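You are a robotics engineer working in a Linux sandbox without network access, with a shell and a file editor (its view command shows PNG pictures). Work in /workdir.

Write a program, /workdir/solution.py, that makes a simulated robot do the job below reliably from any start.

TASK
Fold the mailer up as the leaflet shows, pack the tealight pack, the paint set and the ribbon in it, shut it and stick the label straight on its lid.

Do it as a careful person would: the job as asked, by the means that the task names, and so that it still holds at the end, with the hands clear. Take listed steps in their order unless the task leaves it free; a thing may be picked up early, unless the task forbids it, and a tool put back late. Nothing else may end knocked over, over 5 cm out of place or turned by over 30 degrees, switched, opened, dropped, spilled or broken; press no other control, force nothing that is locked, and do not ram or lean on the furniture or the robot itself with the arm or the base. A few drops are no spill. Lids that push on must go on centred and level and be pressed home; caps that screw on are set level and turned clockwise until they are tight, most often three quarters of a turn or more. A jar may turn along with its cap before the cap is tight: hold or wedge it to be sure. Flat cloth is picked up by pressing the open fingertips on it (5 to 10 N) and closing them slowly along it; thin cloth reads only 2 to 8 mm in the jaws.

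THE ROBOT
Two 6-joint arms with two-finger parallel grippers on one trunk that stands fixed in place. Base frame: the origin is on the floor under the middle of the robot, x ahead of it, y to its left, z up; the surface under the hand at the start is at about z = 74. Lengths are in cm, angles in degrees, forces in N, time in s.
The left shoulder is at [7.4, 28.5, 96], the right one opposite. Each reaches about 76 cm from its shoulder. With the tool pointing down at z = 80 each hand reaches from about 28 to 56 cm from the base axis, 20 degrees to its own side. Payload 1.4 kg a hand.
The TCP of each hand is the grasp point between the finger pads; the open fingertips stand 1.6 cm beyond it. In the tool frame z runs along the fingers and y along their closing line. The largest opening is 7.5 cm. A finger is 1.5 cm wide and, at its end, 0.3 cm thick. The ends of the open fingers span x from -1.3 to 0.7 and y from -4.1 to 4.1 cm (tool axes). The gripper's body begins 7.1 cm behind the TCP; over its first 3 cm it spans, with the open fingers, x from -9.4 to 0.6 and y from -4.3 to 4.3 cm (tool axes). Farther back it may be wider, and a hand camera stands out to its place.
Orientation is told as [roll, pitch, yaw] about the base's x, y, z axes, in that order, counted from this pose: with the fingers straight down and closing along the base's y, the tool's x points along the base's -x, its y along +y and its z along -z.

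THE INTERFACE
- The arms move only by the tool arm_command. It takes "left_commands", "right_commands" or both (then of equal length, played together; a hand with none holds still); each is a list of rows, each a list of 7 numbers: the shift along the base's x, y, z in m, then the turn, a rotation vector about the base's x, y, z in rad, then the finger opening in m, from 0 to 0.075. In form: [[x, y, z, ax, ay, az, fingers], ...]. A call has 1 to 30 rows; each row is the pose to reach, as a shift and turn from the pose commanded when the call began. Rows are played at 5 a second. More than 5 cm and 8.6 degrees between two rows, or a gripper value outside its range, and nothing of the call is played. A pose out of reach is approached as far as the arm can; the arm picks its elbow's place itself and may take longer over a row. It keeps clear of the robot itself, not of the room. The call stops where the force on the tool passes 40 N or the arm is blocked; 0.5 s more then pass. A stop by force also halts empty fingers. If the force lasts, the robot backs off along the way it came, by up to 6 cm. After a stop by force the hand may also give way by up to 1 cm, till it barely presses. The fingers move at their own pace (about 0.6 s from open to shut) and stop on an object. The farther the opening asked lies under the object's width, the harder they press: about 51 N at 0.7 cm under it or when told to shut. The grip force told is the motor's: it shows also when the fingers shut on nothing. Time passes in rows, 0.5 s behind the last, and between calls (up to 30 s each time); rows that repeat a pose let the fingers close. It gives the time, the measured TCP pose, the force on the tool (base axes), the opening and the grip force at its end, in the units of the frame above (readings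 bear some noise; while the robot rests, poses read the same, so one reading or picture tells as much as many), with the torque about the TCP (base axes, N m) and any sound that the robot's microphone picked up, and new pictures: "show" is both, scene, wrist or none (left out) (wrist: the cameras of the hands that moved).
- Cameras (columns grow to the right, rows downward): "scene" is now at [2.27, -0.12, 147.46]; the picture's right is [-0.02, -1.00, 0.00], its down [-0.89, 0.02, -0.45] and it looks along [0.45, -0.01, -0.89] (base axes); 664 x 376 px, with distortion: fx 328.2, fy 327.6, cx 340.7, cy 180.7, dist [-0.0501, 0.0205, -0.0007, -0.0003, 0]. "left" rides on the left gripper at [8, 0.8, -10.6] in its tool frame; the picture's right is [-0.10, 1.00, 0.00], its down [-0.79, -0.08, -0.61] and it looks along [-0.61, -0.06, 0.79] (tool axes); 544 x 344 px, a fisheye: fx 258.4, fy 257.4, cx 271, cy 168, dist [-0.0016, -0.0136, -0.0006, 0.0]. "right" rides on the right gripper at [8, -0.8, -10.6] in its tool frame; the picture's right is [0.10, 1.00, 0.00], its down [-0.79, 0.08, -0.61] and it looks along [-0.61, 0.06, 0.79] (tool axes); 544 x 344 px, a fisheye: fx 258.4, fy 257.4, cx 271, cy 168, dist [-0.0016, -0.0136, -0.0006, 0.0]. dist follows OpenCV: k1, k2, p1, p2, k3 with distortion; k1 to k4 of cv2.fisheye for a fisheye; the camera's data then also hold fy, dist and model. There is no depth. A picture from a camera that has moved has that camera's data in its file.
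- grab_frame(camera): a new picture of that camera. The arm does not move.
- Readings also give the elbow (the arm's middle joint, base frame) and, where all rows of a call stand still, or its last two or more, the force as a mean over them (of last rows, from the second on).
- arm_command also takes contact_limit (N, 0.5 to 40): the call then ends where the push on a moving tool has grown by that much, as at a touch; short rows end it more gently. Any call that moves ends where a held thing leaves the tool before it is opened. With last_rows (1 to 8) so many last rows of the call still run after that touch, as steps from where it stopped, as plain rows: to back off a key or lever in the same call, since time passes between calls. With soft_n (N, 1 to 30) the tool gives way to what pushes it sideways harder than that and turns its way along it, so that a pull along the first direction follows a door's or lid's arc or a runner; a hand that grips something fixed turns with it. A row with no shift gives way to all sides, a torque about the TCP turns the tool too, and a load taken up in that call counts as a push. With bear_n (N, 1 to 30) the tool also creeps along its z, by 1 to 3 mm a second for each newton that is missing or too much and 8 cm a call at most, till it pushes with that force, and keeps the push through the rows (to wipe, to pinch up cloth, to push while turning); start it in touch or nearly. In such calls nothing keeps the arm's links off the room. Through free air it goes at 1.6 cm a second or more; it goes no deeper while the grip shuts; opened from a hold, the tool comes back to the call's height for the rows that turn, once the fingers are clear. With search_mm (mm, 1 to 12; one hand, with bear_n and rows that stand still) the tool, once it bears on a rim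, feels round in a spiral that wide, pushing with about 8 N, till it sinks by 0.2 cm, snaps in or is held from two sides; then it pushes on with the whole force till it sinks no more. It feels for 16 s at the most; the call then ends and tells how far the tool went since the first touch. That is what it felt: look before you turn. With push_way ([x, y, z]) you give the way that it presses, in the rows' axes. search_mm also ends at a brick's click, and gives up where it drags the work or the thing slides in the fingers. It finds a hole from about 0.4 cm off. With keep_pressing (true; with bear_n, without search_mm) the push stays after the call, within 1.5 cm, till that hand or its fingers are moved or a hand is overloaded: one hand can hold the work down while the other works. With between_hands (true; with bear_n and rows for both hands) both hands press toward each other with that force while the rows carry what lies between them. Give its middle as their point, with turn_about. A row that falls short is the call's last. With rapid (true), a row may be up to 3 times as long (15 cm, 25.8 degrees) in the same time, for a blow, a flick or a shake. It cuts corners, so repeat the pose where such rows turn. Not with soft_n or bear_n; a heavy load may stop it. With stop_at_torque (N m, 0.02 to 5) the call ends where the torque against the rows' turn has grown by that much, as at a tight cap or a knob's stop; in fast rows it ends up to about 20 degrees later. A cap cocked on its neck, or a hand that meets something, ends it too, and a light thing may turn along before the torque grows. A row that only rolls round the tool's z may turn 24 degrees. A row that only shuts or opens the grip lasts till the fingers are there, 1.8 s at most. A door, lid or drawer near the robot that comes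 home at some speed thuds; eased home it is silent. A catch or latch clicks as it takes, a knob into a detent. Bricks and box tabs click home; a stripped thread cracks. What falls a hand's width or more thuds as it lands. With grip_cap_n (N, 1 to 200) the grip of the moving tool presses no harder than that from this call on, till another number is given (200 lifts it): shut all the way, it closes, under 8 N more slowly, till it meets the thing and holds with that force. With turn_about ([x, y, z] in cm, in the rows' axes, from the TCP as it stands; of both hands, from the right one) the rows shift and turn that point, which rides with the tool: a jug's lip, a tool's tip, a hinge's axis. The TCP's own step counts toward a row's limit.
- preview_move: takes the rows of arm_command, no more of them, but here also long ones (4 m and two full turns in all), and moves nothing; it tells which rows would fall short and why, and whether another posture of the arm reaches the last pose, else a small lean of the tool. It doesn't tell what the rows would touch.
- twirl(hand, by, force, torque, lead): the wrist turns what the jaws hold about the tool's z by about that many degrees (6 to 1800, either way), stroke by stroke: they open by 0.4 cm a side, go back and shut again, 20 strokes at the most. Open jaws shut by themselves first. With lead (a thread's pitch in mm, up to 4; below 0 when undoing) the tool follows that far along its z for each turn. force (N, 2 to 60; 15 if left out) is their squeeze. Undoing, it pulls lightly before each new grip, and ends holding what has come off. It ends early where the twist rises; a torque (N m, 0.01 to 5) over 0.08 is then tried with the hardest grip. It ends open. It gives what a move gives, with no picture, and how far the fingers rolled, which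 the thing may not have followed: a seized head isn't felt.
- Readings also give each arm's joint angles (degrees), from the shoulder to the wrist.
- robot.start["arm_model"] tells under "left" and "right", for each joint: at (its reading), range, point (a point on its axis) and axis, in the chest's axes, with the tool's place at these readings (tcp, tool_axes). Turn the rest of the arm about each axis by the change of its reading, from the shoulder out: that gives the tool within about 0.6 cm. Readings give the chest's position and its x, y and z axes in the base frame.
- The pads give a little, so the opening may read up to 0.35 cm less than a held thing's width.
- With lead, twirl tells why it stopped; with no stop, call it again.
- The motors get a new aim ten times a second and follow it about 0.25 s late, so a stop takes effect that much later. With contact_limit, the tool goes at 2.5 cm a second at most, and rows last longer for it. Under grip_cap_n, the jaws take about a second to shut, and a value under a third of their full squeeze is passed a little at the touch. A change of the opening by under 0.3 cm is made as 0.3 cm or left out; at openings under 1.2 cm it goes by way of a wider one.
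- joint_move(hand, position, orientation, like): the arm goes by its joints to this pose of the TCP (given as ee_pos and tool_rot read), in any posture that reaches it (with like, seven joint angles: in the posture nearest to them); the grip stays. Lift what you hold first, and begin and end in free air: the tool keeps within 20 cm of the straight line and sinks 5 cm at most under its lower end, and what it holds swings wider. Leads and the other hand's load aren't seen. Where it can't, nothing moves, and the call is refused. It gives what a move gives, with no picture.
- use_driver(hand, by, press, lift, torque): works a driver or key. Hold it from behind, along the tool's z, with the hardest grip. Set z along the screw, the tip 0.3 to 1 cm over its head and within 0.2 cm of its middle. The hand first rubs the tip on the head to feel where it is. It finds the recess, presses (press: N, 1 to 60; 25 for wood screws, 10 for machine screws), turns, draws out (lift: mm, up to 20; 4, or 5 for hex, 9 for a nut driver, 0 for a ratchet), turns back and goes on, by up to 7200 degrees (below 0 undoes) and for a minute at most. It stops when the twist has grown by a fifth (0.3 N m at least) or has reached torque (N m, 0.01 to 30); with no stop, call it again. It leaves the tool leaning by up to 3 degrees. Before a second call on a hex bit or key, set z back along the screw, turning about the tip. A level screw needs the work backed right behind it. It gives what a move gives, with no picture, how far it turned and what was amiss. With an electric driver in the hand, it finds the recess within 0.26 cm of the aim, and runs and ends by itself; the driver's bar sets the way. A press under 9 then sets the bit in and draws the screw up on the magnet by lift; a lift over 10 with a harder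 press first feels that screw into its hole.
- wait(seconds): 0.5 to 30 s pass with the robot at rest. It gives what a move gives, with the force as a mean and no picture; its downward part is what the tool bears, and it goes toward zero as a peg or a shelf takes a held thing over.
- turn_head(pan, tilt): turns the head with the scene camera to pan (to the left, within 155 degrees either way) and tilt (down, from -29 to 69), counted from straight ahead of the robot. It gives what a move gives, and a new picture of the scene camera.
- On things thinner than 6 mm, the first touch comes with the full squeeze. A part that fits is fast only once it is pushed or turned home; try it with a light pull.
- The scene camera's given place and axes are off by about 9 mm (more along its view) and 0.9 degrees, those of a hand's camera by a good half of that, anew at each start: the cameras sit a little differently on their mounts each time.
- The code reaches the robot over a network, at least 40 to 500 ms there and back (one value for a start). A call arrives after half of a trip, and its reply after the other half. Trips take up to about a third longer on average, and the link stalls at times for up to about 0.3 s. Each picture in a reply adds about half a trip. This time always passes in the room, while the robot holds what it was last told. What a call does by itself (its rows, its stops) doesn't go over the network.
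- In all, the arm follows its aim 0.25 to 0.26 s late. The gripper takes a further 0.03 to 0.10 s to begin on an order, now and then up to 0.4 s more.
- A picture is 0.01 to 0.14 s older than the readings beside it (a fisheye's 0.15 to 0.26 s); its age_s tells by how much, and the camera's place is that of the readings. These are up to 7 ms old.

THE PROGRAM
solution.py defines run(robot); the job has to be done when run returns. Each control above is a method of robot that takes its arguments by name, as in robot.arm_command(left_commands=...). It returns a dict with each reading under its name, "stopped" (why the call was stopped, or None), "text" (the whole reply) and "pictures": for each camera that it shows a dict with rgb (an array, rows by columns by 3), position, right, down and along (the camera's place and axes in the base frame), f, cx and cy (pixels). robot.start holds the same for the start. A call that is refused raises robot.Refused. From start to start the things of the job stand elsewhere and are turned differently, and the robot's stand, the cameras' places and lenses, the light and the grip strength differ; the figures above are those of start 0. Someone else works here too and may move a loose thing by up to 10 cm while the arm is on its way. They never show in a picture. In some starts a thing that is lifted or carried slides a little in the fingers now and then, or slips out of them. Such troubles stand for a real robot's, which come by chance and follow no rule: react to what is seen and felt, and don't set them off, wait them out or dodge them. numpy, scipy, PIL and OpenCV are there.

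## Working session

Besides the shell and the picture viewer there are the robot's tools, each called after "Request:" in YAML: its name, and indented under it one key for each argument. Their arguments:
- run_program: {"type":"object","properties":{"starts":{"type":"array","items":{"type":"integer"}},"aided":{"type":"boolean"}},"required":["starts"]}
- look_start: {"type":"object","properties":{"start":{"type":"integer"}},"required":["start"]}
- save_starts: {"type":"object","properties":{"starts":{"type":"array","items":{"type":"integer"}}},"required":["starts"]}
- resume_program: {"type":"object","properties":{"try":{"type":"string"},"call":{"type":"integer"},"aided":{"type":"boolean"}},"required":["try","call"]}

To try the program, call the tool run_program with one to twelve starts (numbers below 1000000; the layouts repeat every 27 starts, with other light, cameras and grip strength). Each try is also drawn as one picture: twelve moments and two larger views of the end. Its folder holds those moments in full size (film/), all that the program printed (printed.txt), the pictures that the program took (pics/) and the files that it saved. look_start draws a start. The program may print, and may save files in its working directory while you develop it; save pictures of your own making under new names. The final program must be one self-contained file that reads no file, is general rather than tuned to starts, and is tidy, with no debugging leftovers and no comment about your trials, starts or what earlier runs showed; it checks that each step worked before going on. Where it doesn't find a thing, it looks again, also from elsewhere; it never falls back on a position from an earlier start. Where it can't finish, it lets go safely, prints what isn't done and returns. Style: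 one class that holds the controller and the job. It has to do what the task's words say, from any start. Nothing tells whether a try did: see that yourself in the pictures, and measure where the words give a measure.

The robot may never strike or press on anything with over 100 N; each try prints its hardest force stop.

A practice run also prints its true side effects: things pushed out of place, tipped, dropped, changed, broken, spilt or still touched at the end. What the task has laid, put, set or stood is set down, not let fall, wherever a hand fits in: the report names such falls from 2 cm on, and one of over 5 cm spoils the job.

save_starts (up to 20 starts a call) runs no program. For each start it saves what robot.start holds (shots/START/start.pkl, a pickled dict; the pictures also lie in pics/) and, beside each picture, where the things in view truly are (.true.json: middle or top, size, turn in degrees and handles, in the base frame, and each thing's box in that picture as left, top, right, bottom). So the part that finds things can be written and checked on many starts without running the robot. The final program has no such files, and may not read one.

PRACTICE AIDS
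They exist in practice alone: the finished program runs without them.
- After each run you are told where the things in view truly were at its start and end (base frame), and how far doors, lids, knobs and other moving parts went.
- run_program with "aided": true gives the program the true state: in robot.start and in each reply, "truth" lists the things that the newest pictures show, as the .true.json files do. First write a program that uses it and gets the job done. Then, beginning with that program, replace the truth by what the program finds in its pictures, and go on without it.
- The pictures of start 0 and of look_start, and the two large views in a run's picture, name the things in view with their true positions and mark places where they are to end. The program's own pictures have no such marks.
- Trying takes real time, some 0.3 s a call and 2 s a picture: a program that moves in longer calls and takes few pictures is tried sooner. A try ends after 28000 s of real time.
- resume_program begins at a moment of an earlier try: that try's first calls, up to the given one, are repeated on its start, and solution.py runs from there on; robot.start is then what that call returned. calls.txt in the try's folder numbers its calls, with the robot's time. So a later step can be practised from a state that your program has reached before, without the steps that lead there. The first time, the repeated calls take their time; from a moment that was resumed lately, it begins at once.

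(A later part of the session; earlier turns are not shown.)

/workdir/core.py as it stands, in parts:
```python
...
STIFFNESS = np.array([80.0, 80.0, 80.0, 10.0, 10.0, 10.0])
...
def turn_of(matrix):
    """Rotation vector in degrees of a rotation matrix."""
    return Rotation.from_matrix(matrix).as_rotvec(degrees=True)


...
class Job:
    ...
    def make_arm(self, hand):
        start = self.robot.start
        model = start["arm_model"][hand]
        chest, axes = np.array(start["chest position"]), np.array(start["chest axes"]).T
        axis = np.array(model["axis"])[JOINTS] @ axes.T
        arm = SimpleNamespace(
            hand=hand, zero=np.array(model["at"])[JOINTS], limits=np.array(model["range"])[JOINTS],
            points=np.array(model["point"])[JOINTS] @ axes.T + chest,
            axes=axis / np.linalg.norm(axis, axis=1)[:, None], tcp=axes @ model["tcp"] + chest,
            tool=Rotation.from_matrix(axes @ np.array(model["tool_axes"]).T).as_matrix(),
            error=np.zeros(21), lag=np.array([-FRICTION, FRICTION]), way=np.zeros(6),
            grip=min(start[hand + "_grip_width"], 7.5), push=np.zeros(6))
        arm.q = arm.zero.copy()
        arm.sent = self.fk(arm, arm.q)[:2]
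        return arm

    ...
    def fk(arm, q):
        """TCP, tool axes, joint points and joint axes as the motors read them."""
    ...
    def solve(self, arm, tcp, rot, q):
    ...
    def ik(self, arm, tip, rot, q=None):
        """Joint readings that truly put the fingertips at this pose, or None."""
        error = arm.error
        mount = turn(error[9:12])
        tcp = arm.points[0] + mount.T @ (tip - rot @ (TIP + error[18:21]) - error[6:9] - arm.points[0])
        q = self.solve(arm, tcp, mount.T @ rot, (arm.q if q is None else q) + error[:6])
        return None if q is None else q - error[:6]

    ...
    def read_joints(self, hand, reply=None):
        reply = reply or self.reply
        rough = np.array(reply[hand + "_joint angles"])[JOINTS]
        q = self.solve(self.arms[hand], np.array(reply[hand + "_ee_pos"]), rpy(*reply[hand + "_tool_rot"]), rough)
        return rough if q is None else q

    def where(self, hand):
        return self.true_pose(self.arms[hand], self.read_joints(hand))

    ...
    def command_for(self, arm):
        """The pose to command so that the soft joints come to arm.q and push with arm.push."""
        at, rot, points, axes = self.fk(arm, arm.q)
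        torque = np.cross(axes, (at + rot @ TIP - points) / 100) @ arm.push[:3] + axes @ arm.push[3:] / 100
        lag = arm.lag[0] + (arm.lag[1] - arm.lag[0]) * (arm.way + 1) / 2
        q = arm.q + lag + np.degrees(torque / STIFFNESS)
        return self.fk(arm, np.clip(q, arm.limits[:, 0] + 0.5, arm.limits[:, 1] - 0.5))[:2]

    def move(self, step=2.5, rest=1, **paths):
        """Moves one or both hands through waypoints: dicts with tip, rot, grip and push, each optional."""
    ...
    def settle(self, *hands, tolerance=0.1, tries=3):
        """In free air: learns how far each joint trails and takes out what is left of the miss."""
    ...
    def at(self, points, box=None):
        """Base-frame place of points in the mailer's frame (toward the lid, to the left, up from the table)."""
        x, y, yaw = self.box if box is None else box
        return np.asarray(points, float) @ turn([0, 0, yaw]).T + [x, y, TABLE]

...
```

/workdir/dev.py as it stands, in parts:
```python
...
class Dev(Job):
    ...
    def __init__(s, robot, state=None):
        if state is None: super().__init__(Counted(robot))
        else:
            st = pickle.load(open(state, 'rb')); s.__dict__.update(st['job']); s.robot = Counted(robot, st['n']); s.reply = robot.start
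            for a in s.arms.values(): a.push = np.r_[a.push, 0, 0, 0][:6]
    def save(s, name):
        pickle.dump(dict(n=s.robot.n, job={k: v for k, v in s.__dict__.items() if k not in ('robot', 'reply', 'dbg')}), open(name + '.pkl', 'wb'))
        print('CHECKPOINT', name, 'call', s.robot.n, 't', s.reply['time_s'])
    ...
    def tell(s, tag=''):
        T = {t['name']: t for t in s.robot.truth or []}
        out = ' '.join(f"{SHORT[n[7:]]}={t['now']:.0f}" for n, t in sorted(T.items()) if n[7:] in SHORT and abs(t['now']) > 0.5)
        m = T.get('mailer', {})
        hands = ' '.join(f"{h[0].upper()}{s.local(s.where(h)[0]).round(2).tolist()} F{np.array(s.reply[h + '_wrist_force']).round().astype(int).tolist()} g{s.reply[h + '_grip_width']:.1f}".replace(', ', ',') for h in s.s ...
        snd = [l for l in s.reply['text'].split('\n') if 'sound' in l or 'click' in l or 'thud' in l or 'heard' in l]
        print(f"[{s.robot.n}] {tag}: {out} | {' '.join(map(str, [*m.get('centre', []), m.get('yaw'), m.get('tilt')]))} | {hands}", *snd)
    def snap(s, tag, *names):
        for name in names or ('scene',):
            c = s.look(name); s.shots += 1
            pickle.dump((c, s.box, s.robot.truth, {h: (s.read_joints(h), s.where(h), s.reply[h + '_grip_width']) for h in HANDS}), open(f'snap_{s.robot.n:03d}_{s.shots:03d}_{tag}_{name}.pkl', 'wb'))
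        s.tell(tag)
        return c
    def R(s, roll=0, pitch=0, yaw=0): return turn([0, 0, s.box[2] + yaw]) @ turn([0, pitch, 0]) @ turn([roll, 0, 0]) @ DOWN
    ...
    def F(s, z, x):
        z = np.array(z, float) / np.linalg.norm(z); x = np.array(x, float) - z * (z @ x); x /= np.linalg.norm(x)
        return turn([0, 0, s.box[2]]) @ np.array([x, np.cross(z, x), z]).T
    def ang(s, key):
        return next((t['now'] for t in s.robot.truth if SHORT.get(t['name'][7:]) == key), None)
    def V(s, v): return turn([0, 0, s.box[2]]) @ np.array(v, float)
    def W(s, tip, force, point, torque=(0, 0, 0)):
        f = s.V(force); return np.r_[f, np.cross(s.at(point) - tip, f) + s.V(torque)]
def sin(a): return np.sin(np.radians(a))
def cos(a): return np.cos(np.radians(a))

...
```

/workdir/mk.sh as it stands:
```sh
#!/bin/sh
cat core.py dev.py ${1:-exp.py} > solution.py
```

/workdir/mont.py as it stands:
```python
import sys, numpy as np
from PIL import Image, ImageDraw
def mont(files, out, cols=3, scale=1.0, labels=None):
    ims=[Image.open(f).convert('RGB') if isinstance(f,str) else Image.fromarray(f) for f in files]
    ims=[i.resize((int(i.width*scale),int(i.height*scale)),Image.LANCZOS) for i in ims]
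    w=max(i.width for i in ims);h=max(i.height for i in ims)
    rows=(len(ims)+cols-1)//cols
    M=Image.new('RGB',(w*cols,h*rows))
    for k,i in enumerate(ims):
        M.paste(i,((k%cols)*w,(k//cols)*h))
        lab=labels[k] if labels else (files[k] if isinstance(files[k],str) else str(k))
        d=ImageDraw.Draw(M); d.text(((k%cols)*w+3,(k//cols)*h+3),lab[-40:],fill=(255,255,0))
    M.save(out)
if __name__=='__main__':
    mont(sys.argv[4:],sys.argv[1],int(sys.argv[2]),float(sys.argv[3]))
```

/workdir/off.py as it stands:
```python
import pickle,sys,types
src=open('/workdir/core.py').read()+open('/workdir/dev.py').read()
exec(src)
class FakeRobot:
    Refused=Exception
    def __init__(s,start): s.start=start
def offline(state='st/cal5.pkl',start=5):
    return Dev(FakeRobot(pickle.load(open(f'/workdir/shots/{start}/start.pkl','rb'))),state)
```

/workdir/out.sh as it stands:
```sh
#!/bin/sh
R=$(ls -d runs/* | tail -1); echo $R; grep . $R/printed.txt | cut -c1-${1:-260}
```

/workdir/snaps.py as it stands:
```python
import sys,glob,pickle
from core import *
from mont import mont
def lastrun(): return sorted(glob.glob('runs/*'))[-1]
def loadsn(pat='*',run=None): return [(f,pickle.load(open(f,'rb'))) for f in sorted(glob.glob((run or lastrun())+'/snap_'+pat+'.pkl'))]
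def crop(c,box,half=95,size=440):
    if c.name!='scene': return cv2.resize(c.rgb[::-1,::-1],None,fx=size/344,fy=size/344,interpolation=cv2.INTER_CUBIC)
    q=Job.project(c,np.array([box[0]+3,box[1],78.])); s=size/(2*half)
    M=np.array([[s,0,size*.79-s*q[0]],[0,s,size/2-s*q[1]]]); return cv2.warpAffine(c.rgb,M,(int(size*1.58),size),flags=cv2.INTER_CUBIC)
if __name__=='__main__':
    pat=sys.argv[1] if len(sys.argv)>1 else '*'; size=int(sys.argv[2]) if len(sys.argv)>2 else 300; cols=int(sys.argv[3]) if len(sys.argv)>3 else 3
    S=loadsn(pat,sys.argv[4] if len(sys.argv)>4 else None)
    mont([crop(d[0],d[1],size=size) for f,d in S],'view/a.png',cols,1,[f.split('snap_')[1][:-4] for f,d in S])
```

```bash
cd /workdir; cp runs/017_start5/lifted.pkl st/lifted.pkl; cat > exp.py <<'EOF'
def exp(robot):
    j = Dev(robot, '/workdir/st/lifted.pkl'); j.show = ['right']
    v = -4; lean = 25; Y = np.array([0, 1., 0]); C = np.array([-5.62, v, .15])
    pm = lambda a: (np.array([-cos(a), 0, sin(a)]), np.array([sin(a), 0, cos(a)]))
    def pose(a, gap=6.8, dz=0, P=0, M=0, H=0, **k):
        p, m = pm(a); R = j.F(-m * cos(lean) + Y * sin(lean), -Y); A = np.array([-5.05, v, 0.3 + dz])
        tip = j.at(A + p * gap / 2) - .65 * R[:, 0]
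        return dict(tip=tip, rot=R, push=j.W(tip, [H, 0, -P], A, M * Y), **k)
    def T(tag):
        j.tell(tag); R = j.where('right')[1]; print('      squeeze', j.reply['right_grip_force'], 'tool angle %.1f' % np.degrees(np.arcsin(abs(R[2, 1]))))
    j.move(right=pose(-3, 7.2, 3, grip=7.4)); j.settle('right'); j.snap('above', 'scene', 'right')
    j.move(right=pose(-3, 7.2, 0, step=1)); j.tell('down')
    j.move(right=pose(-3, 7.2, 0, 20)); j.tell('press')
    j.move(right=dict(grip=0), rest=5, grip_cap_n=8); T('shut')
    j.move(right={}, rest=3); T('wait')
    for a in (3, 9, 15, 21, 27, 33, 38):
        j.move(right=pose(a, P=20, M=min(28, 10 + a * 2), H=3)); T('a%d' % a)
        if j.reply['right_grip_width'] < 5: break
    j.snap('top', 'right')
    j.move(right=pose(a, P=10, grip=7.5, rows=1), rest=4); j.snap('open', 'right')
    j.move(right=[pose(a), pose(a, dz=4)]); j.snap('up', 'right', 'scene')
    j.save('lifted')
EOF
./mk.sh
```

```text
(no output)
```

Request:
resume_program:
  try: "017_start5"
  call: 36
  aided: true

```text
start 5: the program ran to its end; ended at 126 s after 20 calls; force stops 0; side effects: none; picture: runs/018_start5/film.png
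truly, at the start (base frame, cm): mailer middle [42.6, -3.6, 74.1], turned -86.0 degrees; tealight pack middle [42.2, -40.5, 75.9], turned -73.0 degrees; mailer inside top [43.0, -3.6, 74.3], turned -86.0 degrees; paint set middle [50.9, -38.3, 75.9], turned -80.0 degrees; ribbon middle [59.6, -36.1, 75.8], turned -76.0 degrees; label middle [54.5, 31.0, 81.5], turned -90.0 degrees; mailer left front ear middle [33.0, 7.7, 74.1], turned to -0.0 degrees (shut 90.0, open 0.0); mailer front wall middle [33.8, -4.3, 74.1], turned to -0.0 degrees (shut 90.0, open 0.0); mailer left outer wall middle [41.6, 9.4, 74.1], turned to -0.0 degrees (shut 90.0, open 0.0); mailer left wall top middle [41.3, 12.8, 74.1], turned to 0.0 degrees (shut 90.0, open 0.0); mailer left inner wall middle [41.0, 16.3, 74.1], turned to 0.0 degrees (shut 90.0, open 0.0); mailer left back ear middle [50.3, 9.0, 74.1], turned to 0.0 degrees (shut 90.0, open 0.0); mailer right front ear middle [34.9, -16.2, 74.1], turned to -0.0 degrees (shut 90.0, open 0.0); mailer back wall middle [51.4, -2.9, 74.1], turned to -0.0 degrees (shut 90.0, open 0.0); mailer right outer wall middle [43.6, -16.6, 74.1], turned to -0.0 degrees (shut 90.0, open 0.0); mailer right wall top middle [43.8, -20.0, 74.1], turned to 0.0 degrees (shut 90.0, open 0.0)
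truly, at the end (base frame, cm): mailer middle [42.6, -3.6, 74.2], turned -85.0 degrees; tealight pack middle [42.2, -40.5, 75.9], turned -73.0 degrees; mailer inside top [43.0, -3.6, 74.3], turned -85.0 degrees; paint set middle [50.9, -38.3, 75.9], turned -80.0 degrees; ribbon middle [59.6, -36.1, 75.8], turned -76.0 degrees; label middle [54.5, 31.0, 81.5], turned -90.0 degrees; mailer front wall middle [34.1, -4.3, 75.4], turned to 22.6 degrees (shut 90.0, open 0.0); mailer right front ear middle [35.1, -16.2, 75.3], turned to 0.0 degrees (shut 90.0, open 0.0); mailer right outer wall middle [43.6, -16.6, 74.2], turned to 0.0 degrees (shut 90.0, open 0.0); mailer right wall top middle [43.9, -20.0, 74.2], turned to -0.0 degrees (shut 90.0, open 0.0); mailer left front ear middle [33.2, 7.7, 75.3], turned to 0.0 degrees (shut 90.0, open 0.0); mailer back wall middle [51.4, -2.9, 74.2], turned to 0.0 degrees (shut 90.0, open 0.0); mailer right inner wall middle [44.2, -23.4, 74.2], turned to -0.0 degrees (shut 90.0, open 0.0); mailer right back ear middle [52.2, -14.9, 74.2], turned to 0.0 degrees (shut 90.0, open 0.0); mailer left outer wall middle [41.5, 9.4, 74.2], turned to 0.0 degrees (shut 90.0, open 0.0); mailer left wall top middle [41.3, 12.8, 74.2], turned to -0.0 degrees (shut 90.0, open 0.0)
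truly, parts that move: mailer left front ear turns from 90 (shut) to 0 (open) degrees: -0 at the start, -0 to -0 on the way, 0 at the end; mailer front wall turns from 90 (shut) to 0 (open) degrees: -0 at the start, -0 to 49.8 on the way, 22.6 at the end; mailer left outer wall turns from 90 (shut) to 0 (open) degrees: -0 at the start, -0 to -0 on the way, 0 at the end; mailer left wall top turns from 90 (shut) to 0 (open) degrees: 0 at the start, 0 to 0 on the way, -0 at the end; mailer left inner wall turns from 90 (shut) to 0 (open) degrees: 0 at the start, 0 to 0 on the way, 0 at the end; mailer left back ear turns from 90 (shut) to 0 (open) degrees: 0 at the start, 0 to 0 on the way, 0 at the end; mailer right front ear turns from 90 (shut) to 0 (open) degrees: -0 at the start, -0 to -0 on the way, 0 at the end; mailer back wall turns from 90 (shut) to 0 (open) degrees: -0 at the start, -0 to -0 on the way, 0 at the end
```

```bash
cd /workdir; ./out.sh; python3 snaps.py '*right' 260 3
```

```text
runs/018_start5
[39] above: F=9 | 42.6 -3.6 74.2 -86.0 0 | R[-8.63,-3.46,3.43] F[1,1,-1] g7.5
[40] down: F=9 | 42.6 -3.6 74.2 -86.0 0 | R[-8.56,-3.38,0.6] F[0,-1,0] g7.5
[41] press: F=9 | 42.6 -3.6 74.2 -86.0 0 | R[-9.35,-4.0,-0.16] F[0,0,19] g7.5
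[42] shut: F=9 | 42.5 -3.6 74.2 -86.0 0 | R[-8.9,-4.0,-0.16] F[0,-1,19] g6.4
      squeeze 7.7 tool angle 2.7
[43] wait: F=9 | 42.5 -3.6 74.2 -86.0 0 | R[-8.91,-4.0,-0.16] F[0,1,19] g6.4
      squeeze 7.5 tool angle 2.7
[44] a3: F=15 | 42.5 -3.6 74.2 -86.0 0 | R[-8.5,-3.97,0.25] F[-4,-1,19] g6.4
      squeeze 6.3 tool angle 2.6
[45] a9: F=21 | 42.5 -3.6 74.1 -86.0 0 | R[-8.45,-4.01,0.65] F[-3,0,17] g6.2
      squeeze 9.3 tool angle 8.6
[46] a15: F=28 | 42.5 -3.6 74.1 -86.0 0 | R[-8.29,-3.98,0.99] F[-3,-1,18] g6.2
      squeeze 7.3 tool angle 14.8
[47] a21: F=34 | 42.5 -3.6 74.1 -86.0 0 | R[-8.12,-3.98,1.31] F[-4,-1,18] g6.2
      squeeze 5.8 tool angle 20.8
[48] a27: F=39 | 42.6 -3.6 74.1 -85.0 0 | R[-8.03,-3.97,1.58] F[-4,-1,18] g5.9
      squeeze 8.1 tool angle 27.1
[49] a33: F=44 | 42.6 -3.6 74.1 -85.0 0 | R[-7.84,-3.94,1.82] F[-5,-2,19] g5.9
      squeeze 7.8 tool angle 32.5
[50] a38: F=50 | 42.6 -3.6 74.1 -85.0 0 | R[-7.64,-3.94,2.04] F[-4,0,19] g5.9
      squeeze 7.5 tool angle 37.9
[51] top: F=50 | 42.6 -3.6 74.1 -85.0 0 | R[-7.64,-3.94,2.04] F[-4,0,19] g5.9
[53] open: F=23 | 42.6 -3.6 74.2 -85.0 0 | R[-8.21,-3.86,2.75] F[-3,-1,10] g7.4
[56] up: F=23 | 42.6 -3.6 74.2 -85.0 0 | R[-7.55,-3.37,6.34] F[-1,0,0] g7.5
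CHECKPOINT lifted call 56 t 125.3
```

```bash
cd /workdir; cp runs/018_start5/lifted.pkl st/lifted2.pkl; cat > exp.py <<'EOF'
def exp(robot):
    j = Dev(robot, '/workdir/st/lifted2.pkl'); j.show = ['right']
    v = -4; lean = 25; Y = np.array([0, 1., 0]); C = np.array([-5.62, v, .15])
    pm = lambda a: (np.array([-cos(a), 0, sin(a)]), np.array([sin(a), 0, cos(a)]))
    def pose(a, r=3.5, off=0, P=0, M=0, tool=None, **k):
        p, m = pm(a); R = j.F(-pm(tool or a)[0] * cos(lean) + Y * sin(lean), -Y)
        tip = j.at(C + p * r + m * off)
        return dict(tip=tip, rot=R, push=j.W(tip, [0, 0, -P], C, M * Y), **k)
    def T(tag):
        j.tell(tag); R = j.where('right')[1]; print('      squeeze', j.reply['right_grip_force'], 'tool angle %.1f' % np.degrees(np.arcsin(abs(R[2, 1]))), j.reply['right_torque'])
    j.move(right=[pose(70, 10, grip=5), pose(45, 8, -.4)]); j.snap('above', 'scene', 'right')
    j.move(right=pose(45, 3.5, -.4, step=1)); j.snap('down', 'right')
    j.move(right=pose(45, 3.5, 0, P=4, M=20, grip=0, rows=5), rest=5, grip_cap_n=200); T('shut'); j.snap('shut', 'right')
    for top in (70, 95, 120):
        j.move(right=[pose(a, P=6, M=30) for a in range(50, top + 1, 5)]); T('a%d' % top)
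        j.move(right=pose(top - 30, P=2, M=0)); T('back')
        j.move(right=pose(top - 30, grip=3.5, rows=1), rest=3); j.snap('open', 'right')
        a = j.ang('F'); j.move(right=pose(a)); j.tell('free')
        if top == 120: break
        j.move(right=pose(a, grip=0, rows=3), rest=3)
    for i in range(2):
        j.reply = j.robot.wait(seconds=15); j.tell('wait')
    j.move(right=pose(a, 10)); j.snap('up', 'right', 'scene')
    j.save('pinched')
EOF
./mk.sh
```

```text
(no output)
```

Request:
resume_program:
  try: "018_start5"
  call: 56
  aided: true

```text
start 5: the program ran to its end; ended at 145 s after 12 calls; force stops 0; side effects: none; picture: runs/019_start5/film.png
truly, at the start (base frame, cm): mailer middle [42.6, -3.6, 74.1], turned -86.0 degrees; tealight pack middle [42.2, -40.5, 75.9], turned -73.0 degrees; mailer inside top [43.0, -3.6, 74.3], turned -86.0 degrees; paint set middle [50.9, -38.3, 75.9], turned -80.0 degrees; ribbon middle [59.6, -36.1, 75.8], turned -76.0 degrees; label middle [54.5, 31.0, 81.5], turned -90.0 degrees; mailer left front ear middle [33.0, 7.7, 74.1], turned to -0.0 degrees (shut 90.0, open 0.0); mailer front wall middle [33.8, -4.3, 74.1], turned to -0.0 degrees (shut 90.0, open 0.0); mailer left outer wall middle [41.6, 9.4, 74.1], turned to -0.0 degrees (shut 90.0, open 0.0); mailer left wall top middle [41.3, 12.8, 74.1], turned to 0.0 degrees (shut 90.0, open 0.0); mailer left inner wall middle [41.0, 16.3, 74.1], turned to 0.0 degrees (shut 90.0, open 0.0); mailer left back ear middle [50.3, 9.0, 74.1], turned to 0.0 degrees (shut 90.0, open 0.0); mailer right front ear middle [34.9, -16.2, 74.1], turned to -0.0 degrees (shut 90.0, open 0.0); mailer back wall middle [51.4, -2.9, 74.1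], turned to -0.0 degrees (shut 90.0, open 0.0); mailer right outer wall middle [43.6, -16.6, 74.1], turned to -0.0 degrees (shut 90.0, open 0.0); mailer right wall top middle [43.8, -20.0, 74.1], turned to 0.0 degrees (shut 90.0, open 0.0)
truly, at the end (base frame, cm): mailer middle [43.6, -3.4, 74.2], turned -86.0 degrees; tealight pack middle [42.2, -40.5, 75.9], turned -73.0 degrees; mailer inside top [44.0, -3.4, 74.3], turned -86.0 degrees; paint set middle [50.9, -38.3, 75.9], turned -80.0 degrees; ribbon middle [59.6, -36.1, 75.8], turned -76.0 degrees; label middle [54.5, 31.0, 81.5], turned -90.0 degrees; mailer front wall middle [35.3, -4.0, 75.8], turned to 31.9 degrees (shut 90.0, open 0.0); mailer right front ear middle [36.2, -16.0, 75.7], turned to 0.0 degrees (shut 90.0, open 0.0); mailer right outer wall middle [44.4, -16.4, 74.2], turned to 0.0 degrees (shut 90.0, open 0.0); mailer right wall top middle [44.6, -19.9, 74.2], turned to -0.0 degrees (shut 90.0, open 0.0); mailer left front ear middle [34.6, 8.0, 75.7], turned to 0.0 degrees (shut 90.0, open 0.0); mailer right inner wall middle [44.9, -23.3, 74.2], turned to -0.0 degrees (shut 90.0, open 0.0); mailer back wall middle [52.4, -2.9, 74.2], turned to -0.0 degrees (shut 90.0, open 0.0); mailer right back ear middle [53.0, -14.8, 74.2], turned to 0.0 degrees (shut 90.0, open 0.0); mailer left outer wall middle [42.7, 9.5, 74.2], turned to 0.0 degrees (shut 90.0, open 0.0); mailer left wall top middle [42.5, 13.0, 74.2], turned to -0.0 degrees (shut 90.0, open 0.0)
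truly, parts that move: mailer left front ear turns from 90 (shut) to 0 (open) degrees: -0 at the start, -0 to -0 on the way, 0 at the end; mailer front wall turns from 90 (shut) to 0 (open) degrees: -0 at the start, -0 to 67.1 on the way, 31.9 at the end; mailer left outer wall turns from 90 (shut) to 0 (open) degrees: -0 at the start, -0 to -0 on the way, 0 at the end; mailer left wall top turns from 90 (shut) to 0 (open) degrees: 0 at the start, 0 to 0 on the way, -0 at the end; mailer left inner wall turns from 90 (shut) to 0 (open) degrees: 0 at the start, 0 to 0 on the way, 0 at the end; mailer left back ear turns from 90 (shut) to 0 (open) degrees: 0 at the start, 0 to 0 on the way, 0 at the end; mailer right front ear turns from 90 (shut) to 0 (open) degrees: -0 at the start, -0 to -0 on the way, 0 at the end; mailer back wall turns from 90 (shut) to 0 (open) degrees: -0 at the start, -0 to -0 on the way, -0 at the end
```

```bash
cd /workdir; ./out.sh; python3 snaps.py '*' 260 3
```

```text
runs/019_start5
[59] above: F=23 | 42.6 -3.6 74.2 -85.0 0 | R[-11.66,-3.94,5.46] F[0,0,0] g5.0
[61] down: F=23 | 42.6 -3.6 74.2 -85.0 0 | R[-8.51,-3.98,2.28] F[-1,0,0] g5.0
[62] shut: F=41 | 43.4 -3.5 74.1 -87.0 0 | R[-8.2,-3.89,2.71] F[-2,0,4] g0.4
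      squeeze 10.6 tool angle 44.6 [-0.04, -0.26, -0.03]
[63] shut: F=41 | 43.4 -3.5 74.1 -87.0 0 | R[-8.2,-3.89,2.71] F[-2,0,4] g0.4
[64] a70: F=67 | 43.5 -3.4 74.1 -87.0 0 | R[-6.41,-3.93,3.92] F[-1,-2,8] g0.3
      squeeze 60.0 tool angle 20.9 [0.3, -0.38, -0.03]
[65] back: F=38 | 43.6 -3.4 74.2 -86.0 0 | R[-8.12,-3.83,2.62] F[0,1,3] g0.3
      squeeze 60.6 tool angle 50.6 [0.06, -0.15, 0.05]
[67] open: F=32 | 43.6 -3.4 74.2 -86.0 0 | R[-8.21,-3.98,2.42] F[0,0,1] g3.5
^^^
  File "solution.py", line 512, in exp
    a = j.ang('F'); j.move(right=pose(a)); j.tell('free')
                    ~~~~~~^^^^^^^^^^^^^^^
  File "solution.py", line 165, in move
    return self.play({hand: poses + poses[-1:] * rest for hand, poses in rows.items()}, **options)
           ~~~~~~~~~^^^^^^^^^^^^^^^^^^^^^^^^^^^^^^^^^^^^^^^^^^^^^^^^^^^^^^^^^^^^^^^^^^^^^^^^^^^^^^
  File "solution.py", line 181, in play
    raise Failed(f"{self.reply['stopped']} {[l for l in self.reply['text'].splitlines() if 'short' in l]}")
<run_path>.Failed: None ["right hand out of reach, approached as far as the arm can: row 2 (row 2: the arm would meet the robot's body; short by 1.0 cm and 3.0 degrees)"]
```

```bash
cd /workdir; python3 - <<'EOF'
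s=open('exp.py').read()
s=s[:s.index("    for top in (70")]+'''    a = 45
    for top in (95, 120):
        j.move(right=[pose(a, P=6, M=30) for a in range(int(a) + 5, top + 1, 5)]); T('a%d' % top)
        if top == 95:
            j.reply = j.robot.wait(seconds=20); T('wait')
        j.move(right=[pose(a, P=2) for a in np.linspace(top, top / 2 + 3, 8)]); T('back')
        j.move(right=pose(top / 2 + 3, grip=3.5, rows=1), rest=3); j.snap('open', 'right')
        a = j.ang('F'); j.move(right=pose(a)); j.tell('free')
        j.reply = j.robot.wait(seconds=15); j.tell('wait')
        if top == 120: break
        j.move(right=pose(a, grip=0, rows=3), rest=3)
    j.move(right=pose(a, 10)); j.snap('up', 'right', 'scene')
    j.save('pinched')
'''
open('exp.py','w').write(s)
EOF
./mk.sh
```

```text
(no output)
```

Request:
resume_program:
  try: "018_start5"
  call: 56
  aided: true

```text
start 5: the program ran to its end; ended at 217 s after 24 calls; force stops 0; side effects: none; picture: runs/020_start5/film.png
truly, at the start (base frame, cm): mailer middle [42.6, -3.6, 74.1], turned -86.0 degrees; tealight pack middle [42.2, -40.5, 75.9], turned -73.0 degrees; mailer inside top [43.0, -3.6, 74.3], turned -86.0 degrees; paint set middle [50.9, -38.3, 75.9], turned -80.0 degrees; ribbon middle [59.6, -36.1, 75.8], turned -76.0 degrees; label middle [54.5, 31.0, 81.5], turned -90.0 degrees; mailer left front ear middle [33.0, 7.7, 74.1], turned to -0.0 degrees (shut 90.0, open 0.0); mailer front wall middle [33.8, -4.3, 74.1], turned to -0.0 degrees (shut 90.0, open 0.0); mailer left outer wall middle [41.6, 9.4, 74.1], turned to -0.0 degrees (shut 90.0, open 0.0); mailer left wall top middle [41.3, 12.8, 74.1], turned to 0.0 degrees (shut 90.0, open 0.0); mailer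 left inner wall middle [41.0, 16.3, 74.1], turned to 0.0 degrees (shut 90.0, open 0.0); mailer left back ear middle [50.3, 9.0, 74.1], turned to 0.0 degrees (shut 90.0, open 0.0); mailer right front ear middle [34.9, -16.2, 74.1], turned to -0.0 degrees (shut 90.0, open 0.0); mailer back wall middle [51.4, -2.9, 74.1], turned to -0.0 degrees (shut 90.0, open 0.0); mailer right outer wall middle [43.6, -16.6, 74.1], turned to -0.0 degrees (shut 90.0, open 0.0); mailer right wall top middle [43.8, -20.0, 74.1], turned to 0.0 degrees (shut 90.0, open 0.0)
truly, at the end (base frame, cm): mailer middle [43.4, -3.0, 74.2], turned -86.0 degrees; tealight pack middle [42.2, -40.5, 75.9], turned -73.0 degrees; mailer inside top [43.8, -3.0, 74.3], turned -86.0 degrees; paint set middle [50.9, -38.3, 75.9], turned -80.0 degrees; ribbon middle [59.6, -36.1, 75.8], turned -76.0 degrees; label middle [54.5, 31.0, 81.5], turned -90.0 degrees; mailer front wall middle [36.2, -3.5, 76.9], turned to 61.5 degrees (shut 90.0, open 0.0); mailer right front ear middle [37.1, -15.5, 76.8], turned to 0.0 degrees (shut 90.0, open 0.0); mailer right outer wall middle [44.3, -16.0, 74.2], turned to 0.1 degrees (shut 90.0, open 0.0); mailer right wall top middle [44.5, -19.5, 74.2], turned to -0.0 degrees (shut 90.0, open 0.0); mailer left front ear middle [35.5, 8.5, 76.8], turned to 0.0 degrees (shut 90.0, open 0.0); mailer right inner wall middle [44.7, -22.9, 74.2], turned to -0.0 degrees (shut 90.0, open 0.0); mailer back wall middle [52.2, -2.4, 74.2], turned to -0.0 degrees (shut 90.0, open 0.0); mailer right back ear middle [52.8, -14.4, 74.2], turned to 0.2 degrees (shut 90.0, open 0.0); mailer left outer wall middle [42.5, 9.9, 74.2], turned to 0.0 degrees (shut 90.0, open 0.0); mailer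 left wall top middle [42.2, 13.4, 74.2], turned to -0.0 degrees (shut 90.0, open 0.0)
truly, parts that move: mailer left front ear turns from 90 (shut) to 0 (open) degrees: -0 at the start, -0 to -0 on the way, 0 at the end; mailer front wall turns from 90 (shut) to 0 (open) degrees: -0 at the start, -0 to 115.3 on the way, 61.5 at the end; mailer left outer wall turns from 90 (shut) to 0 (open) degrees: -0 at the start, -0 to -0 on the way, 0 at the end; mailer left wall top turns from 90 (shut) to 0 (open) degrees: 0 at the start, 0 to 0 on the way, -0 at the end; mailer left inner wall turns from 90 (shut) to 0 (open) degrees: 0 at the start, 0 to 0 on the way, 0 at the end; mailer left back ear turns from 90 (shut) to 0 (open) degrees: 0 at the start, 0 to 0 on the way, 0 at the end; mailer right front ear turns from 90 (shut) to 0 (open) degrees: -0 at the start, -0 to -0 on the way, 0 at the end; mailer back wall turns from 90 (shut) to 0 (open) degrees: -0 at the start, -0 to -0 on the way, -0 at the end
```

```bash
cd /workdir; ./out.sh; python3 snaps.py '*' 260 3
```

```text
runs/020_start5
[59] above: F=23 | 42.6 -3.6 74.2 -85.0 0 | R[-11.67,-3.96,5.36] F[0,0,0] g5.2
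[61] down: F=23 | 42.6 -3.6 74.2 -85.0 0 | R[-8.39,-3.96,2.24] F[0,0,-1] g5.2
[62] shut: F=40 | 43.4 -3.4 74.1 -87.0 0 | R[-8.15,-3.84,2.66] F[-2,0,3] g0.4
      squeeze 12.0 tool angle 44.9 [-0.04, -0.29, -0.02]
[63] shut: F=40 | 43.4 -3.4 74.1 -87.0 0 | R[-8.15,-3.84,2.66] F[-2,0,3] g0.4
[64] a95: F=92 | 43.5 -3.4 74.1 -86.0 0 | R[-4.51,-3.98,4.35] F[0,-1,9] g0.3
      squeeze 60.0 tool angle 3.5 [0.1, -0.22, -0.11]
[65] wait: F=92 | 43.5 -3.4 74.1 -86.0 0 | R[-4.47,-3.94,4.36] F[-1,0,10] g0.3
      squeeze 60.4 tool angle 3.4 [-0.02, -0.18, -0.1]
[66] back: F=48 | 43.6 -3.2 74.2 -86.0 0 | R[-7.39,-3.81,3.26] F[-2,0,4] g0.3
      squeeze 59.5 tool angle 40.7 [-0.09, -0.08, -0.09]
[68] open: F=48 | 43.7 -3.2 74.2 -86.0 0 | R[-7.58,-3.94,3.0] F[0,-1,1] g3.5
[69] free: F=48 | 43.7 -3.2 74.2 -86.0 0 | R[-7.9,-4.07,2.58] F[0,-1,0] g3.5
[70] wait: F=48 | 43.7 -3.2 74.2 -86.0 0 | R[-7.95,-4.06,2.56] F[0,0,1] g3.5
[72] a120: F=115 | 43.5 -3.1 74.1 -87.0 0 | R[-3.05,-4.15,3.92] F[-1,-1,8] g0.3
      squeeze 59.9 tool angle 26.3 [-0.13, -0.08, -0.12]
[73] back: F=62 | 43.4 -3.0 74.2 -86.0 0 | R[-6.76,-3.88,3.8] F[1,1,1] g0.3
      squeeze 60.4 tool angle 27.8 [-0.05, -0.06, -0.01]
[75] open: F=62 | 43.4 -3.0 74.2 -86.0 0 | R[-6.9,-4.02,3.67] F[0,-1,0] g3.5
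[76] free: F=62 | 43.4 -3.0 74.2 -86.0 0 | R[-7.02,-3.91,3.65] F[0,1,1] g3.5
[77] wait: F=62 | 43.4 -3.0 74.2 -86.0 0 | R[-7.12,-3.89,3.58] F[0,2,0] g3.5
[80] up: F=62 | 43.4 -3.0 74.2 -86.0 0 | R[-10.21,-3.87,9.24] F[0,1,-1] g3.5
CHECKPOINT pinched call 80 t 216.4
```

```bash
cd /workdir; cp runs/020_start5/pinched.pkl st/pinched.pkl; cat > exp.py <<'EOF'
def exp(robot):
    j = Dev(robot, '/workdir/st/pinched.pkl'); j.show = ['right']
    j.box = j.box + [0.8, 0.6, 0]
    v = -3; Y = np.array([0, 1., 0]); C = np.array([-5.62, v, .15])
    pm = lambda a: (np.array([-cos(a), 0, sin(a)]), np.array([sin(a), 0, cos(a)]))
    def pose(a, r=4.8, off=-.4, M=0, **k):
        p, m = pm(a); R = j.F([np.interp(a, [60, 120], [.6, .3]), .55, -1], -Y)
        tip = j.at(C + p * r + m * off) - .65 * R[:, 0]
        return dict(tip=tip, rot=R, push=j.V(m * M / r), **k)
    j.move(right=[pose(55, 10, grip=0), pose(55, off=-1)], left=[dict(tip=j.at([3.5, 12, 12]), rot=j.F([.1, -.75, -1], [0, 1, 0]), grip=0), dict(tip=j.at([3.5, 4, 2]))])
    j.move(left=dict(tip=j.at([3.5, 4, .6]))); j.move(left=dict(push=[0, 0, -24])); j.snap('hold', 'scene', 'right')
    last = 60
    for top in (135, 150, 165, 180):
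        j.move(right=[pose(a, M=33 * min(1, (a - last) / 50)) for a in range(60, top + 1, 5)], left=dict(push=j.V([-2, 0, -24]))); j.snap('a%d' % top, 'right')
        j.move(right=[pose(a, M=0) for a in range(top, 59, -15)], left=dict(push=j.V([0, 0, -24]))); j.tell('back')
        last = j.ang('F')
    j.snap('end', 'scene', 'right', 'left')
    j.save('flat')
    inner = lambda a, M=0, r=4.8, off=.4: {**pose(a, r, off, -M), 'rot': j.F([0, .55, -1], -Y)}
    j.move(right=[pose(60, 9), inner(110, r=9), inner(110)])
    for low in (60, 30, 10):
        j.move(right=[inner(a, 20) for a in range(90, low - 1, -10)]); j.snap('low%d' % low, 'right')
        j.move(right=[inner(a) for a in range(low, 111, 10)]); j.tell('back')
EOF
./mk.sh
```

```text
(no output)
```

Request:
resume_program:
  try: "020_start5"
  call: 80
  aided: true

```text
start 5: the program ran to its end; ended at 228 s after 3 calls; force stops 0; side effects: parcel is still touched; picture: runs/021_start5/film.png
truly, at the start (base frame, cm): mailer middle [42.6, -3.6, 74.1], turned -86.0 degrees; tealight pack middle [42.2, -40.5, 75.9], turned -73.0 degrees; mailer inside top [43.0, -3.6, 74.3], turned -86.0 degrees; paint set middle [50.9, -38.3, 75.9], turned -80.0 degrees; ribbon middle [59.6, -36.1, 75.8], turned -76.0 degrees; label middle [54.5, 31.0, 81.5], turned -90.0 degrees; mailer left front ear middle [33.0, 7.7, 74.1], turned to -0.0 degrees (shut 90.0, open 0.0); mailer front wall middle [33.8, -4.3, 74.1], turned to -0.0 degrees (shut 90.0, open 0.0); mailer left outer wall middle [41.6, 9.4, 74.1], turned to -0.0 degrees (shut 90.0, open 0.0); mailer left wall top middle [41.3, 12.8, 74.1], turned to 0.0 degrees (shut 90.0, open 0.0); mailer left inner wall middle [41.0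, 16.3, 74.1], turned to 0.0 degrees (shut 90.0, open 0.0); mailer left back ear middle [50.3, 9.0, 74.1], turned to 0.0 degrees (shut 90.0, open 0.0); mailer right front ear middle [34.9, -16.2, 74.1], turned to -0.0 degrees (shut 90.0, open 0.0); mailer back wall middle [51.4, -2.9, 74.1], turned to -0.0 degrees (shut 90.0, open 0.0); mailer right outer wall middle [43.6, -16.6, 74.1], turned to -0.0 degrees (shut 90.0, open 0.0); mailer right wall top middle [43.8, -20.0, 74.1], turned to 0.0 degrees (shut 90.0, open 0.0)
truly, at the end (base frame, cm): mailer middle [43.4, -3.1, 74.1], turned -86.0 degrees; tealight pack middle [42.2, -40.5, 75.9], turned -73.0 degrees; mailer inside top [43.8, -3.1, 74.3], turned -86.0 degrees; paint set middle [50.9, -38.3, 75.9], turned -80.0 degrees; ribbon middle [59.6, -36.1, 75.8], turned -76.0 degrees; label middle [54.5, 31.0, 81.5], turned -90.0 degrees; mailer front wall middle [36.3, -3.6, 76.9], turned to 61.4 degrees (shut 90.0, open 0.0); mailer back wall middle [52.2, -2.5, 74.1], turned to -0.0 degrees (shut 90.0, open 0.0); mailer left outer wall middle [42.5, 9.8, 74.2], turned to 0.0 degrees (shut 90.0, open 0.0); mailer left back ear middle [51.2, 9.4, 74.2], turned to 0.0 degrees (shut 90.0, open 0.0); mailer right front ear middle [37.2, -15.6, 76.8], turned to 0.0 degrees (shut 90.0, open 0.0); mailer left wall top middle [42.3, 13.3, 74.2], turned to -0.0 degrees (shut 90.0, open 0.0); mailer left front ear middle [35.5, 8.3, 76.8], turned to 0.0 degrees (shut 90.0, open 0.0); mailer right outer wall middle [44.3, -16.1, 74.2], turned to 0.1 degrees (shut 90.0, open 0.0); mailer left inner wall middle [42.0, 16.7, 74.2], turned to -0.0 degrees (shut 90.0, open 0.0); mailer lid middle [60.8, -1.9, 74.2], turned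 to 0.0 degrees (shut 90.0, open 0.0)
truly, parts that move: mailer left front ear turns from 90 (shut) to 0 (open) degrees: -0 at the start, -0 to -0 on the way, 0 at the end; mailer front wall turns from 90 (shut) to 0 (open) degrees: -0 at the start, -0 to 115.3 on the way, 61.4 at the end; mailer left outer wall turns from 90 (shut) to 0 (open) degrees: -0 at the start, -0 to -0 on the way, 0 at the end; mailer left wall top turns from 90 (shut) to 0 (open) degrees: 0 at the start, 0 to 0 on the way, -0 at the end; mailer left inner wall turns from 90 (shut) to 0 (open) degrees: 0 at the start, 0 to 0 on the way, -0 at the end; mailer left back ear turns from 90 (shut) to 0 (open) degrees: 0 at the start, 0 to 0 on the way, 0 at the end; mailer right front ear turns from 90 (shut) to 0 (open) degrees: -0 at the start, -0 to -0 on the way, 0 at the end; mailer back wall turns from 90 (shut) to 0 (open) degrees: -0 at the start, -0 to -0 on the way, -0 at the end
```

```bash
cd /workdir; ./out.sh; python3 snaps.py '*' 260 3
```

```text
runs/021_start5
3.5, 4, .6]))); j.move(left=dict(push=[0, 0, -24])); j.snap('hold', 'scene', 'right')
                                               ~~~~~~^^^^^^^^^^^^^^^^^^^^^^^^^^^^^
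  File "solution.py", line 165, in move
    return self.play({hand: poses + poses[-1:] * rest for hand, poses in rows.items()}, **options)
           ~~~~~~~~~^^^^^^^^^^^^^^^^^^^^^^^^^^^^^^^^^^^^^^^^^^^^^^^^^^^^^^^^^^^^^^^^^^^^^^^^^^^^^^
  File "solution.py", line 181, in play
    raise Failed(f"{self.reply['stopped']} {[l for l in self.reply['text'].splitlines() if 'short' in l]}")
<run_path>.Failed: stopped in row 11 (left hand): the arm was blocked (hand on something outside); the commanded pose is now the measured one []Traceback (most recent call last):
  File "/workdir/snaps.py", line 13, in <module>
    mont([crop(d[0],d[1],size=size) for f,d in S],'view/a.png',cols,1,[f.split('snap_')[1][:-4] for f,d in S])
    ~~~~^^^^^^^^^^^^^^^^^^^^^^^^^^^^^^^^^^^^^^^^^^^^^^^^^^^^^^^^^^^^^^^^^^^^^^^^^^^^^^^^^^^^^^^^^^^^^^^^^^^^^^
  File "/workdir/mont.py", line 6, in mont
    w=max(i.width for i in ims);h=max(i.height for i in ims)
ValueError: max() iterable argument is empty
```

```bash
cd /workdir; sed -i 's/-24\]/-18]/g' exp.py; python3 - <<'EOF'
from off import *
j=offline('st/pinched.pkl'); j.box = j.box + [0.8, 0.6, 0]
arm=j.arms['left']; arm.q=j.ik(arm,j.at([3.5,4,.6]),j.F([.1,-.75,-1],[0,1,0]),arm.zero)
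for P in (18,24):
    arm.push=np.r_[0,0,-P,0,0,0.]; t,R=j.command_for(arm); t0,R0=j.fk(arm,arm.q)[:2]; print(P,t-t0,np.linalg.norm(t-t0),np.linalg.norm(turn_of(R@R0.T)), j.solve(arm,t,R,arm.q)-arm.q)
EOF
./mk.sh
```

```text
18 [-7.56  5.96 -7.74] 12.356331664205017 21.681009355856077 [-0.17  6.85  3.34 10.8   4.59  0.43]
24 [-10.35   8.08  -9.42] 16.16145350780935 28.788715157254032 [-0.17  8.9   4.6  14.3   6.24  0.68]
```

Request:
resume_program:
  try: "020_start5"
  call: 80
  aided: true

```text
start 5: the program ran to its end; ended at 259 s after 15 calls; force stops 0; side effects: parcel is still touched; picture: runs/022_start5/film.png
truly, at the start (base frame, cm): mailer middle [42.6, -3.6, 74.1], turned -86.0 degrees; tealight pack middle [42.2, -40.5, 75.9], turned -73.0 degrees; mailer inside top [43.0, -3.6, 74.3], turned -86.0 degrees; paint set middle [50.9, -38.3, 75.9], turned -80.0 degrees; ribbon middle [59.6, -36.1, 75.8], turned -76.0 degrees; label middle [54.5, 31.0, 81.5], turned -90.0 degrees; mailer left front ear middle [33.0, 7.7, 74.1], turned to -0.0 degrees (shut 90.0, open 0.0); mailer front wall middle [33.8, -4.3, 74.1], turned to -0.0 degrees (shut 90.0, open 0.0); mailer left outer wall middle [41.6, 9.4, 74.1], turned to -0.0 degrees (shut 90.0, open 0.0); mailer left wall top middle [41.3, 12.8, 74.1], turned to 0.0 degrees (shut 90.0, open 0.0); mailer left inner wall middle [41.0, 16.3, 74.1], turned to 0.0 degrees (shut 90.0, open 0.0); mailer left back ear middle [50.3, 9.0, 74.1], turned to 0.0 degrees (shut 90.0, open 0.0); mailer right front ear middle [34.9, -16.2, 74.1], turned to -0.0 degrees (shut 90.0, open 0.0); mailer back wall middle [51.4, -2.9, 74.1], turned to -0.0 degrees (shut 90.0, open 0.0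); mailer right outer wall middle [43.6, -16.6, 74.1], turned to -0.0 degrees (shut 90.0, open 0.0); mailer right wall top middle [43.8, -20.0, 74.1], turned to 0.0 degrees (shut 90.0, open 0.0)
truly, at the end (base frame, cm): mailer middle [43.4, -3.1, 74.1], turned -86.0 degrees; tealight pack middle [42.2, -40.5, 75.9], turned -73.0 degrees; mailer inside top [43.8, -3.0, 74.3], turned -86.0 degrees; paint set middle [50.9, -38.3, 75.9], turned -80.0 degrees; ribbon middle [59.6, -36.1, 75.8], turned -76.0 degrees; label middle [54.5, 31.0, 81.5], turned -90.0 degrees; mailer front wall middle [35.8, -3.6, 76.6], turned to 50.6 degrees (shut 90.0, open 0.0); mailer back wall middle [52.2, -2.5, 74.1], turned to -0.0 degrees (shut 90.0, open 0.0); mailer left outer wall middle [42.5, 9.9, 74.2], turned to 0.0 degrees (shut 90.0, open 0.0); mailer right front ear middle [36.7, -15.5, 76.5], turned to 0.0 degrees (shut 90.0, open 0.0); mailer left back ear middle [51.3, 9.5, 74.2], turned to 0.0 degrees (shut 90.0, open 0.0); mailer right outer wall middle [44.3, -16.0, 74.2], turned to 0.1 degrees (shut 90.0, open 0.0); mailer left wall top middle [42.3, 13.4, 74.2], turned to -0.0 degrees (shut 90.0, open 0.0); mailer right wall top middle [44.5, -19.5, 74.2], turned to -0.0 degrees (shut 90.0, open 0.0); mailer left front ear middle [35.1, 8.4, 76.5], turned to 0.0 degrees (shut 90.0, open 0.0); mailer right back ear middle [52.9, -14.4, 74.2], turned to 0.1 degrees (shut 90.0, open 0.0)
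truly, parts that move: mailer left front ear turns from 90 (shut) to 0 (open) degrees: -0 at the start, -0 to -0 on the way, 0 at the end; mailer front wall turns from 90 (shut) to 0 (open) degrees: -0 at the start, -0 to 61.5 on the way, 50.6 at the end; mailer left outer wall turns from 90 (shut) to 0 (open) degrees: -0 at the start, -0 to -0 on the way, 0 at the end; mailer left wall top turns from 90 (shut) to 0 (open) degrees: 0 at the start, 0 to 0 on the way, -0 at the end; mailer left inner wall turns from 90 (shut) to 0 (open) degrees: 0 at the start, 0 to 0 on the way, -0 at the end; mailer left back ear turns from 90 (shut) to 0 (open) degrees: 0 at the start, 0 to 0 on the way, 0 at the end; mailer right front ear turns from 90 (shut) to 0 (open) degrees: -0 at the start, -0 to -0 on the way, 0 at the end; mailer back wall turns from 90 (shut) to 0 (open) degrees: -0 at the start, -0 to -0 on the way, -0 at the end
```

```bash
cd /workdir; ./out.sh; python3 snaps.py '*' 260 3
```

```text
runs/022_start5
[85] hold: F=61 | 43.4 -3.0 74.1 -86.0 0 | R[-9.52,-2.53,3.64] F[0,-1,2] g0.0
[87] a135: F=62 | 43.4 -3.0 74.1 -86.0 0 | R[-0.45,-3.2,4.44] F[0,0,0] g0.0
[88] back: F=52 | 43.4 -3.0 74.1 -86.0 0 | R[-8.39,-2.46,4.42] F[1,1,0] g0.0
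[90] a150: F=52 | 43.4 -3.0 74.1 -86.0 0 | R[-1.24,-3.54,2.35] F[-2,0,1] g0.0
[91] back: F=51 | 43.4 -3.0 74.1 -86.0 0 | R[-8.42,-2.38,4.33] F[0,1,-1] g0.0
[93] a165: F=51 | 43.4 -3.0 74.1 -86.0 0 | R[-2.27,-3.9,0.46] F[-1,0,1] g0.0
[94] back: F=51 | 43.4 -3.0 74.1 -86.0 0 | R[-8.49,-2.54,4.4] F[1,1,0] g0.0
, 0, -18]))); j.snap('a%d' % top, 'right')
    ~~~~~~^^^^^^^^^^^^^^^^^^^^^^^^^^^^^^^^^^^^^^^^^^^^^^^^^^^^^^^^^^^^^^^^^^^^^^^^^^^^^^^^^^^^^^^^^^^^^^^^^^^^^^^^^^^^^^^^^^^
  File "solution.py", line 165, in move
    return self.play({hand: poses + poses[-1:] * rest for hand, poses in rows.items()}, **options)
           ~~~~~~~~~^^^^^^^^^^^^^^^^^^^^^^^^^^^^^^^^^^^^^^^^^^^^^^^^^^^^^^^^^^^^^^^^^^^^^^^^^^^^^^
  File "solution.py", line 181, in play
    raise Failed(f"{self.reply['stopped']} {[l for l in self.reply['text'].splitlines() if 'short' in l]}")
<run_path>.Failed: stopped in row 26 (left hand): the arm was blocked (hand on something outside); the commanded pose is now the measured one []
```

```bash
cd /workdir; python3 - <<'EOF'
s=open('core.py').read()
s=s.replace("push=np.zeros(6))","push=np.zeros(6), bias=np.zeros(6))")
s=s.replace("q = arm.q + lag + np.degrees(torque / STIFFNESS)","q = arm.q + lag + arm.bias + np.degrees(torque / STIFFNESS)")
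open('core.py','w').write(s)
s=open('dev.py').read()
s=s.replace("a.push = np.r_[a.push, 0, 0, 0][:6]","a.push = np.r_[a.push, 0, 0, 0][:6]; a.bias = getattr(a, 'bias', np.zeros(6))")
s=s.replace("def sin(a)","""    def servo(s, hand, gain=.8):
        a = s.arms[hand]; a.bias = np.clip(a.bias + gain * (a.q - s.read_joints(hand)), -8, 8)
def sin(a)""")
open('dev.py','w').write(s)
EOF
cat > exp.py <<'EOF'
def exp(robot):
    j = Dev(robot, '/workdir/st/pinched.pkl'); j.show = ['right']
    j.box = j.box + [0.8, 0.6, 0]
    v = -3; Y = np.array([0, 1., 0]); C = np.array([-5.62, v, .15])
    pm = lambda a: (np.array([-cos(a), 0, sin(a)]), np.array([sin(a), 0, cos(a)]))
    def pose(a, r=4.2, off=-.4, M=0, **k):
        p, m = pm(a); R = j.F([np.interp(a, [60, 120], [.6, .3]), .45, -1], -Y)
        tip = j.at(C + p * r + m * off) - .65 * R[:, 0]
        return dict(tip=tip, rot=R, push=j.V(m * M / r), **k)
    j.move(right=[pose(55, 10, grip=0), pose(55, off=-1)], left=[dict(tip=j.at([3.5, 12, 12]), rot=j.F([.1, -.5, -1], [0, 1, 0]), grip=0), dict(tip=j.at([3.5, 4, 2]))])
    j.move(left=dict(tip=j.at([3.5, 4, .6]))); j.move(left=dict(push=j.V([-1, -2, -18]))); j.snap('hold', 'scene', 'right')
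    def sweep(f, angles, tag):
        for a in angles:
            j.move(right=f(a)); j.servo('right')
        j.move(right={}); j.tell('%s%d' % (tag, a)); j.arms['right'].bias *= 0
    for top in (135, 155, 178):
        sweep(pose, [*range(90, top, 15), top], 'a')
        j.move(right=[pose(a) for a in range(top, 59, -15)]); j.tell('back')
    j.snap('end', 'scene', 'right', 'left')
    j.save('flat')
    inner = lambda a, M=0, r=4.8, off=.4: {**pose(a, r, off, -M), 'rot': j.F([0, .45, -1], -Y)}
    j.move(right=[pose(60, 9), inner(110, r=9), inner(110)])
    for low in (70, 50, 30, 10):
        sweep(inner, [*range(80, low, -15), low], 'low')
        j.move(right=[inner(a) for a in range(low, 111, 10)]); j.tell('back')
    j.move(right=[inner(110, r=9), pose(30, 9), pose(30)])
    for top in (90, 120, 150):
        sweep(pose, [*range(45, top, 15), top], 'a')
        j.move(right=[pose(a) for a in range(top, 39, -15)]); j.tell('back')
EOF
./mk.sh
```

```text
(no output)
```

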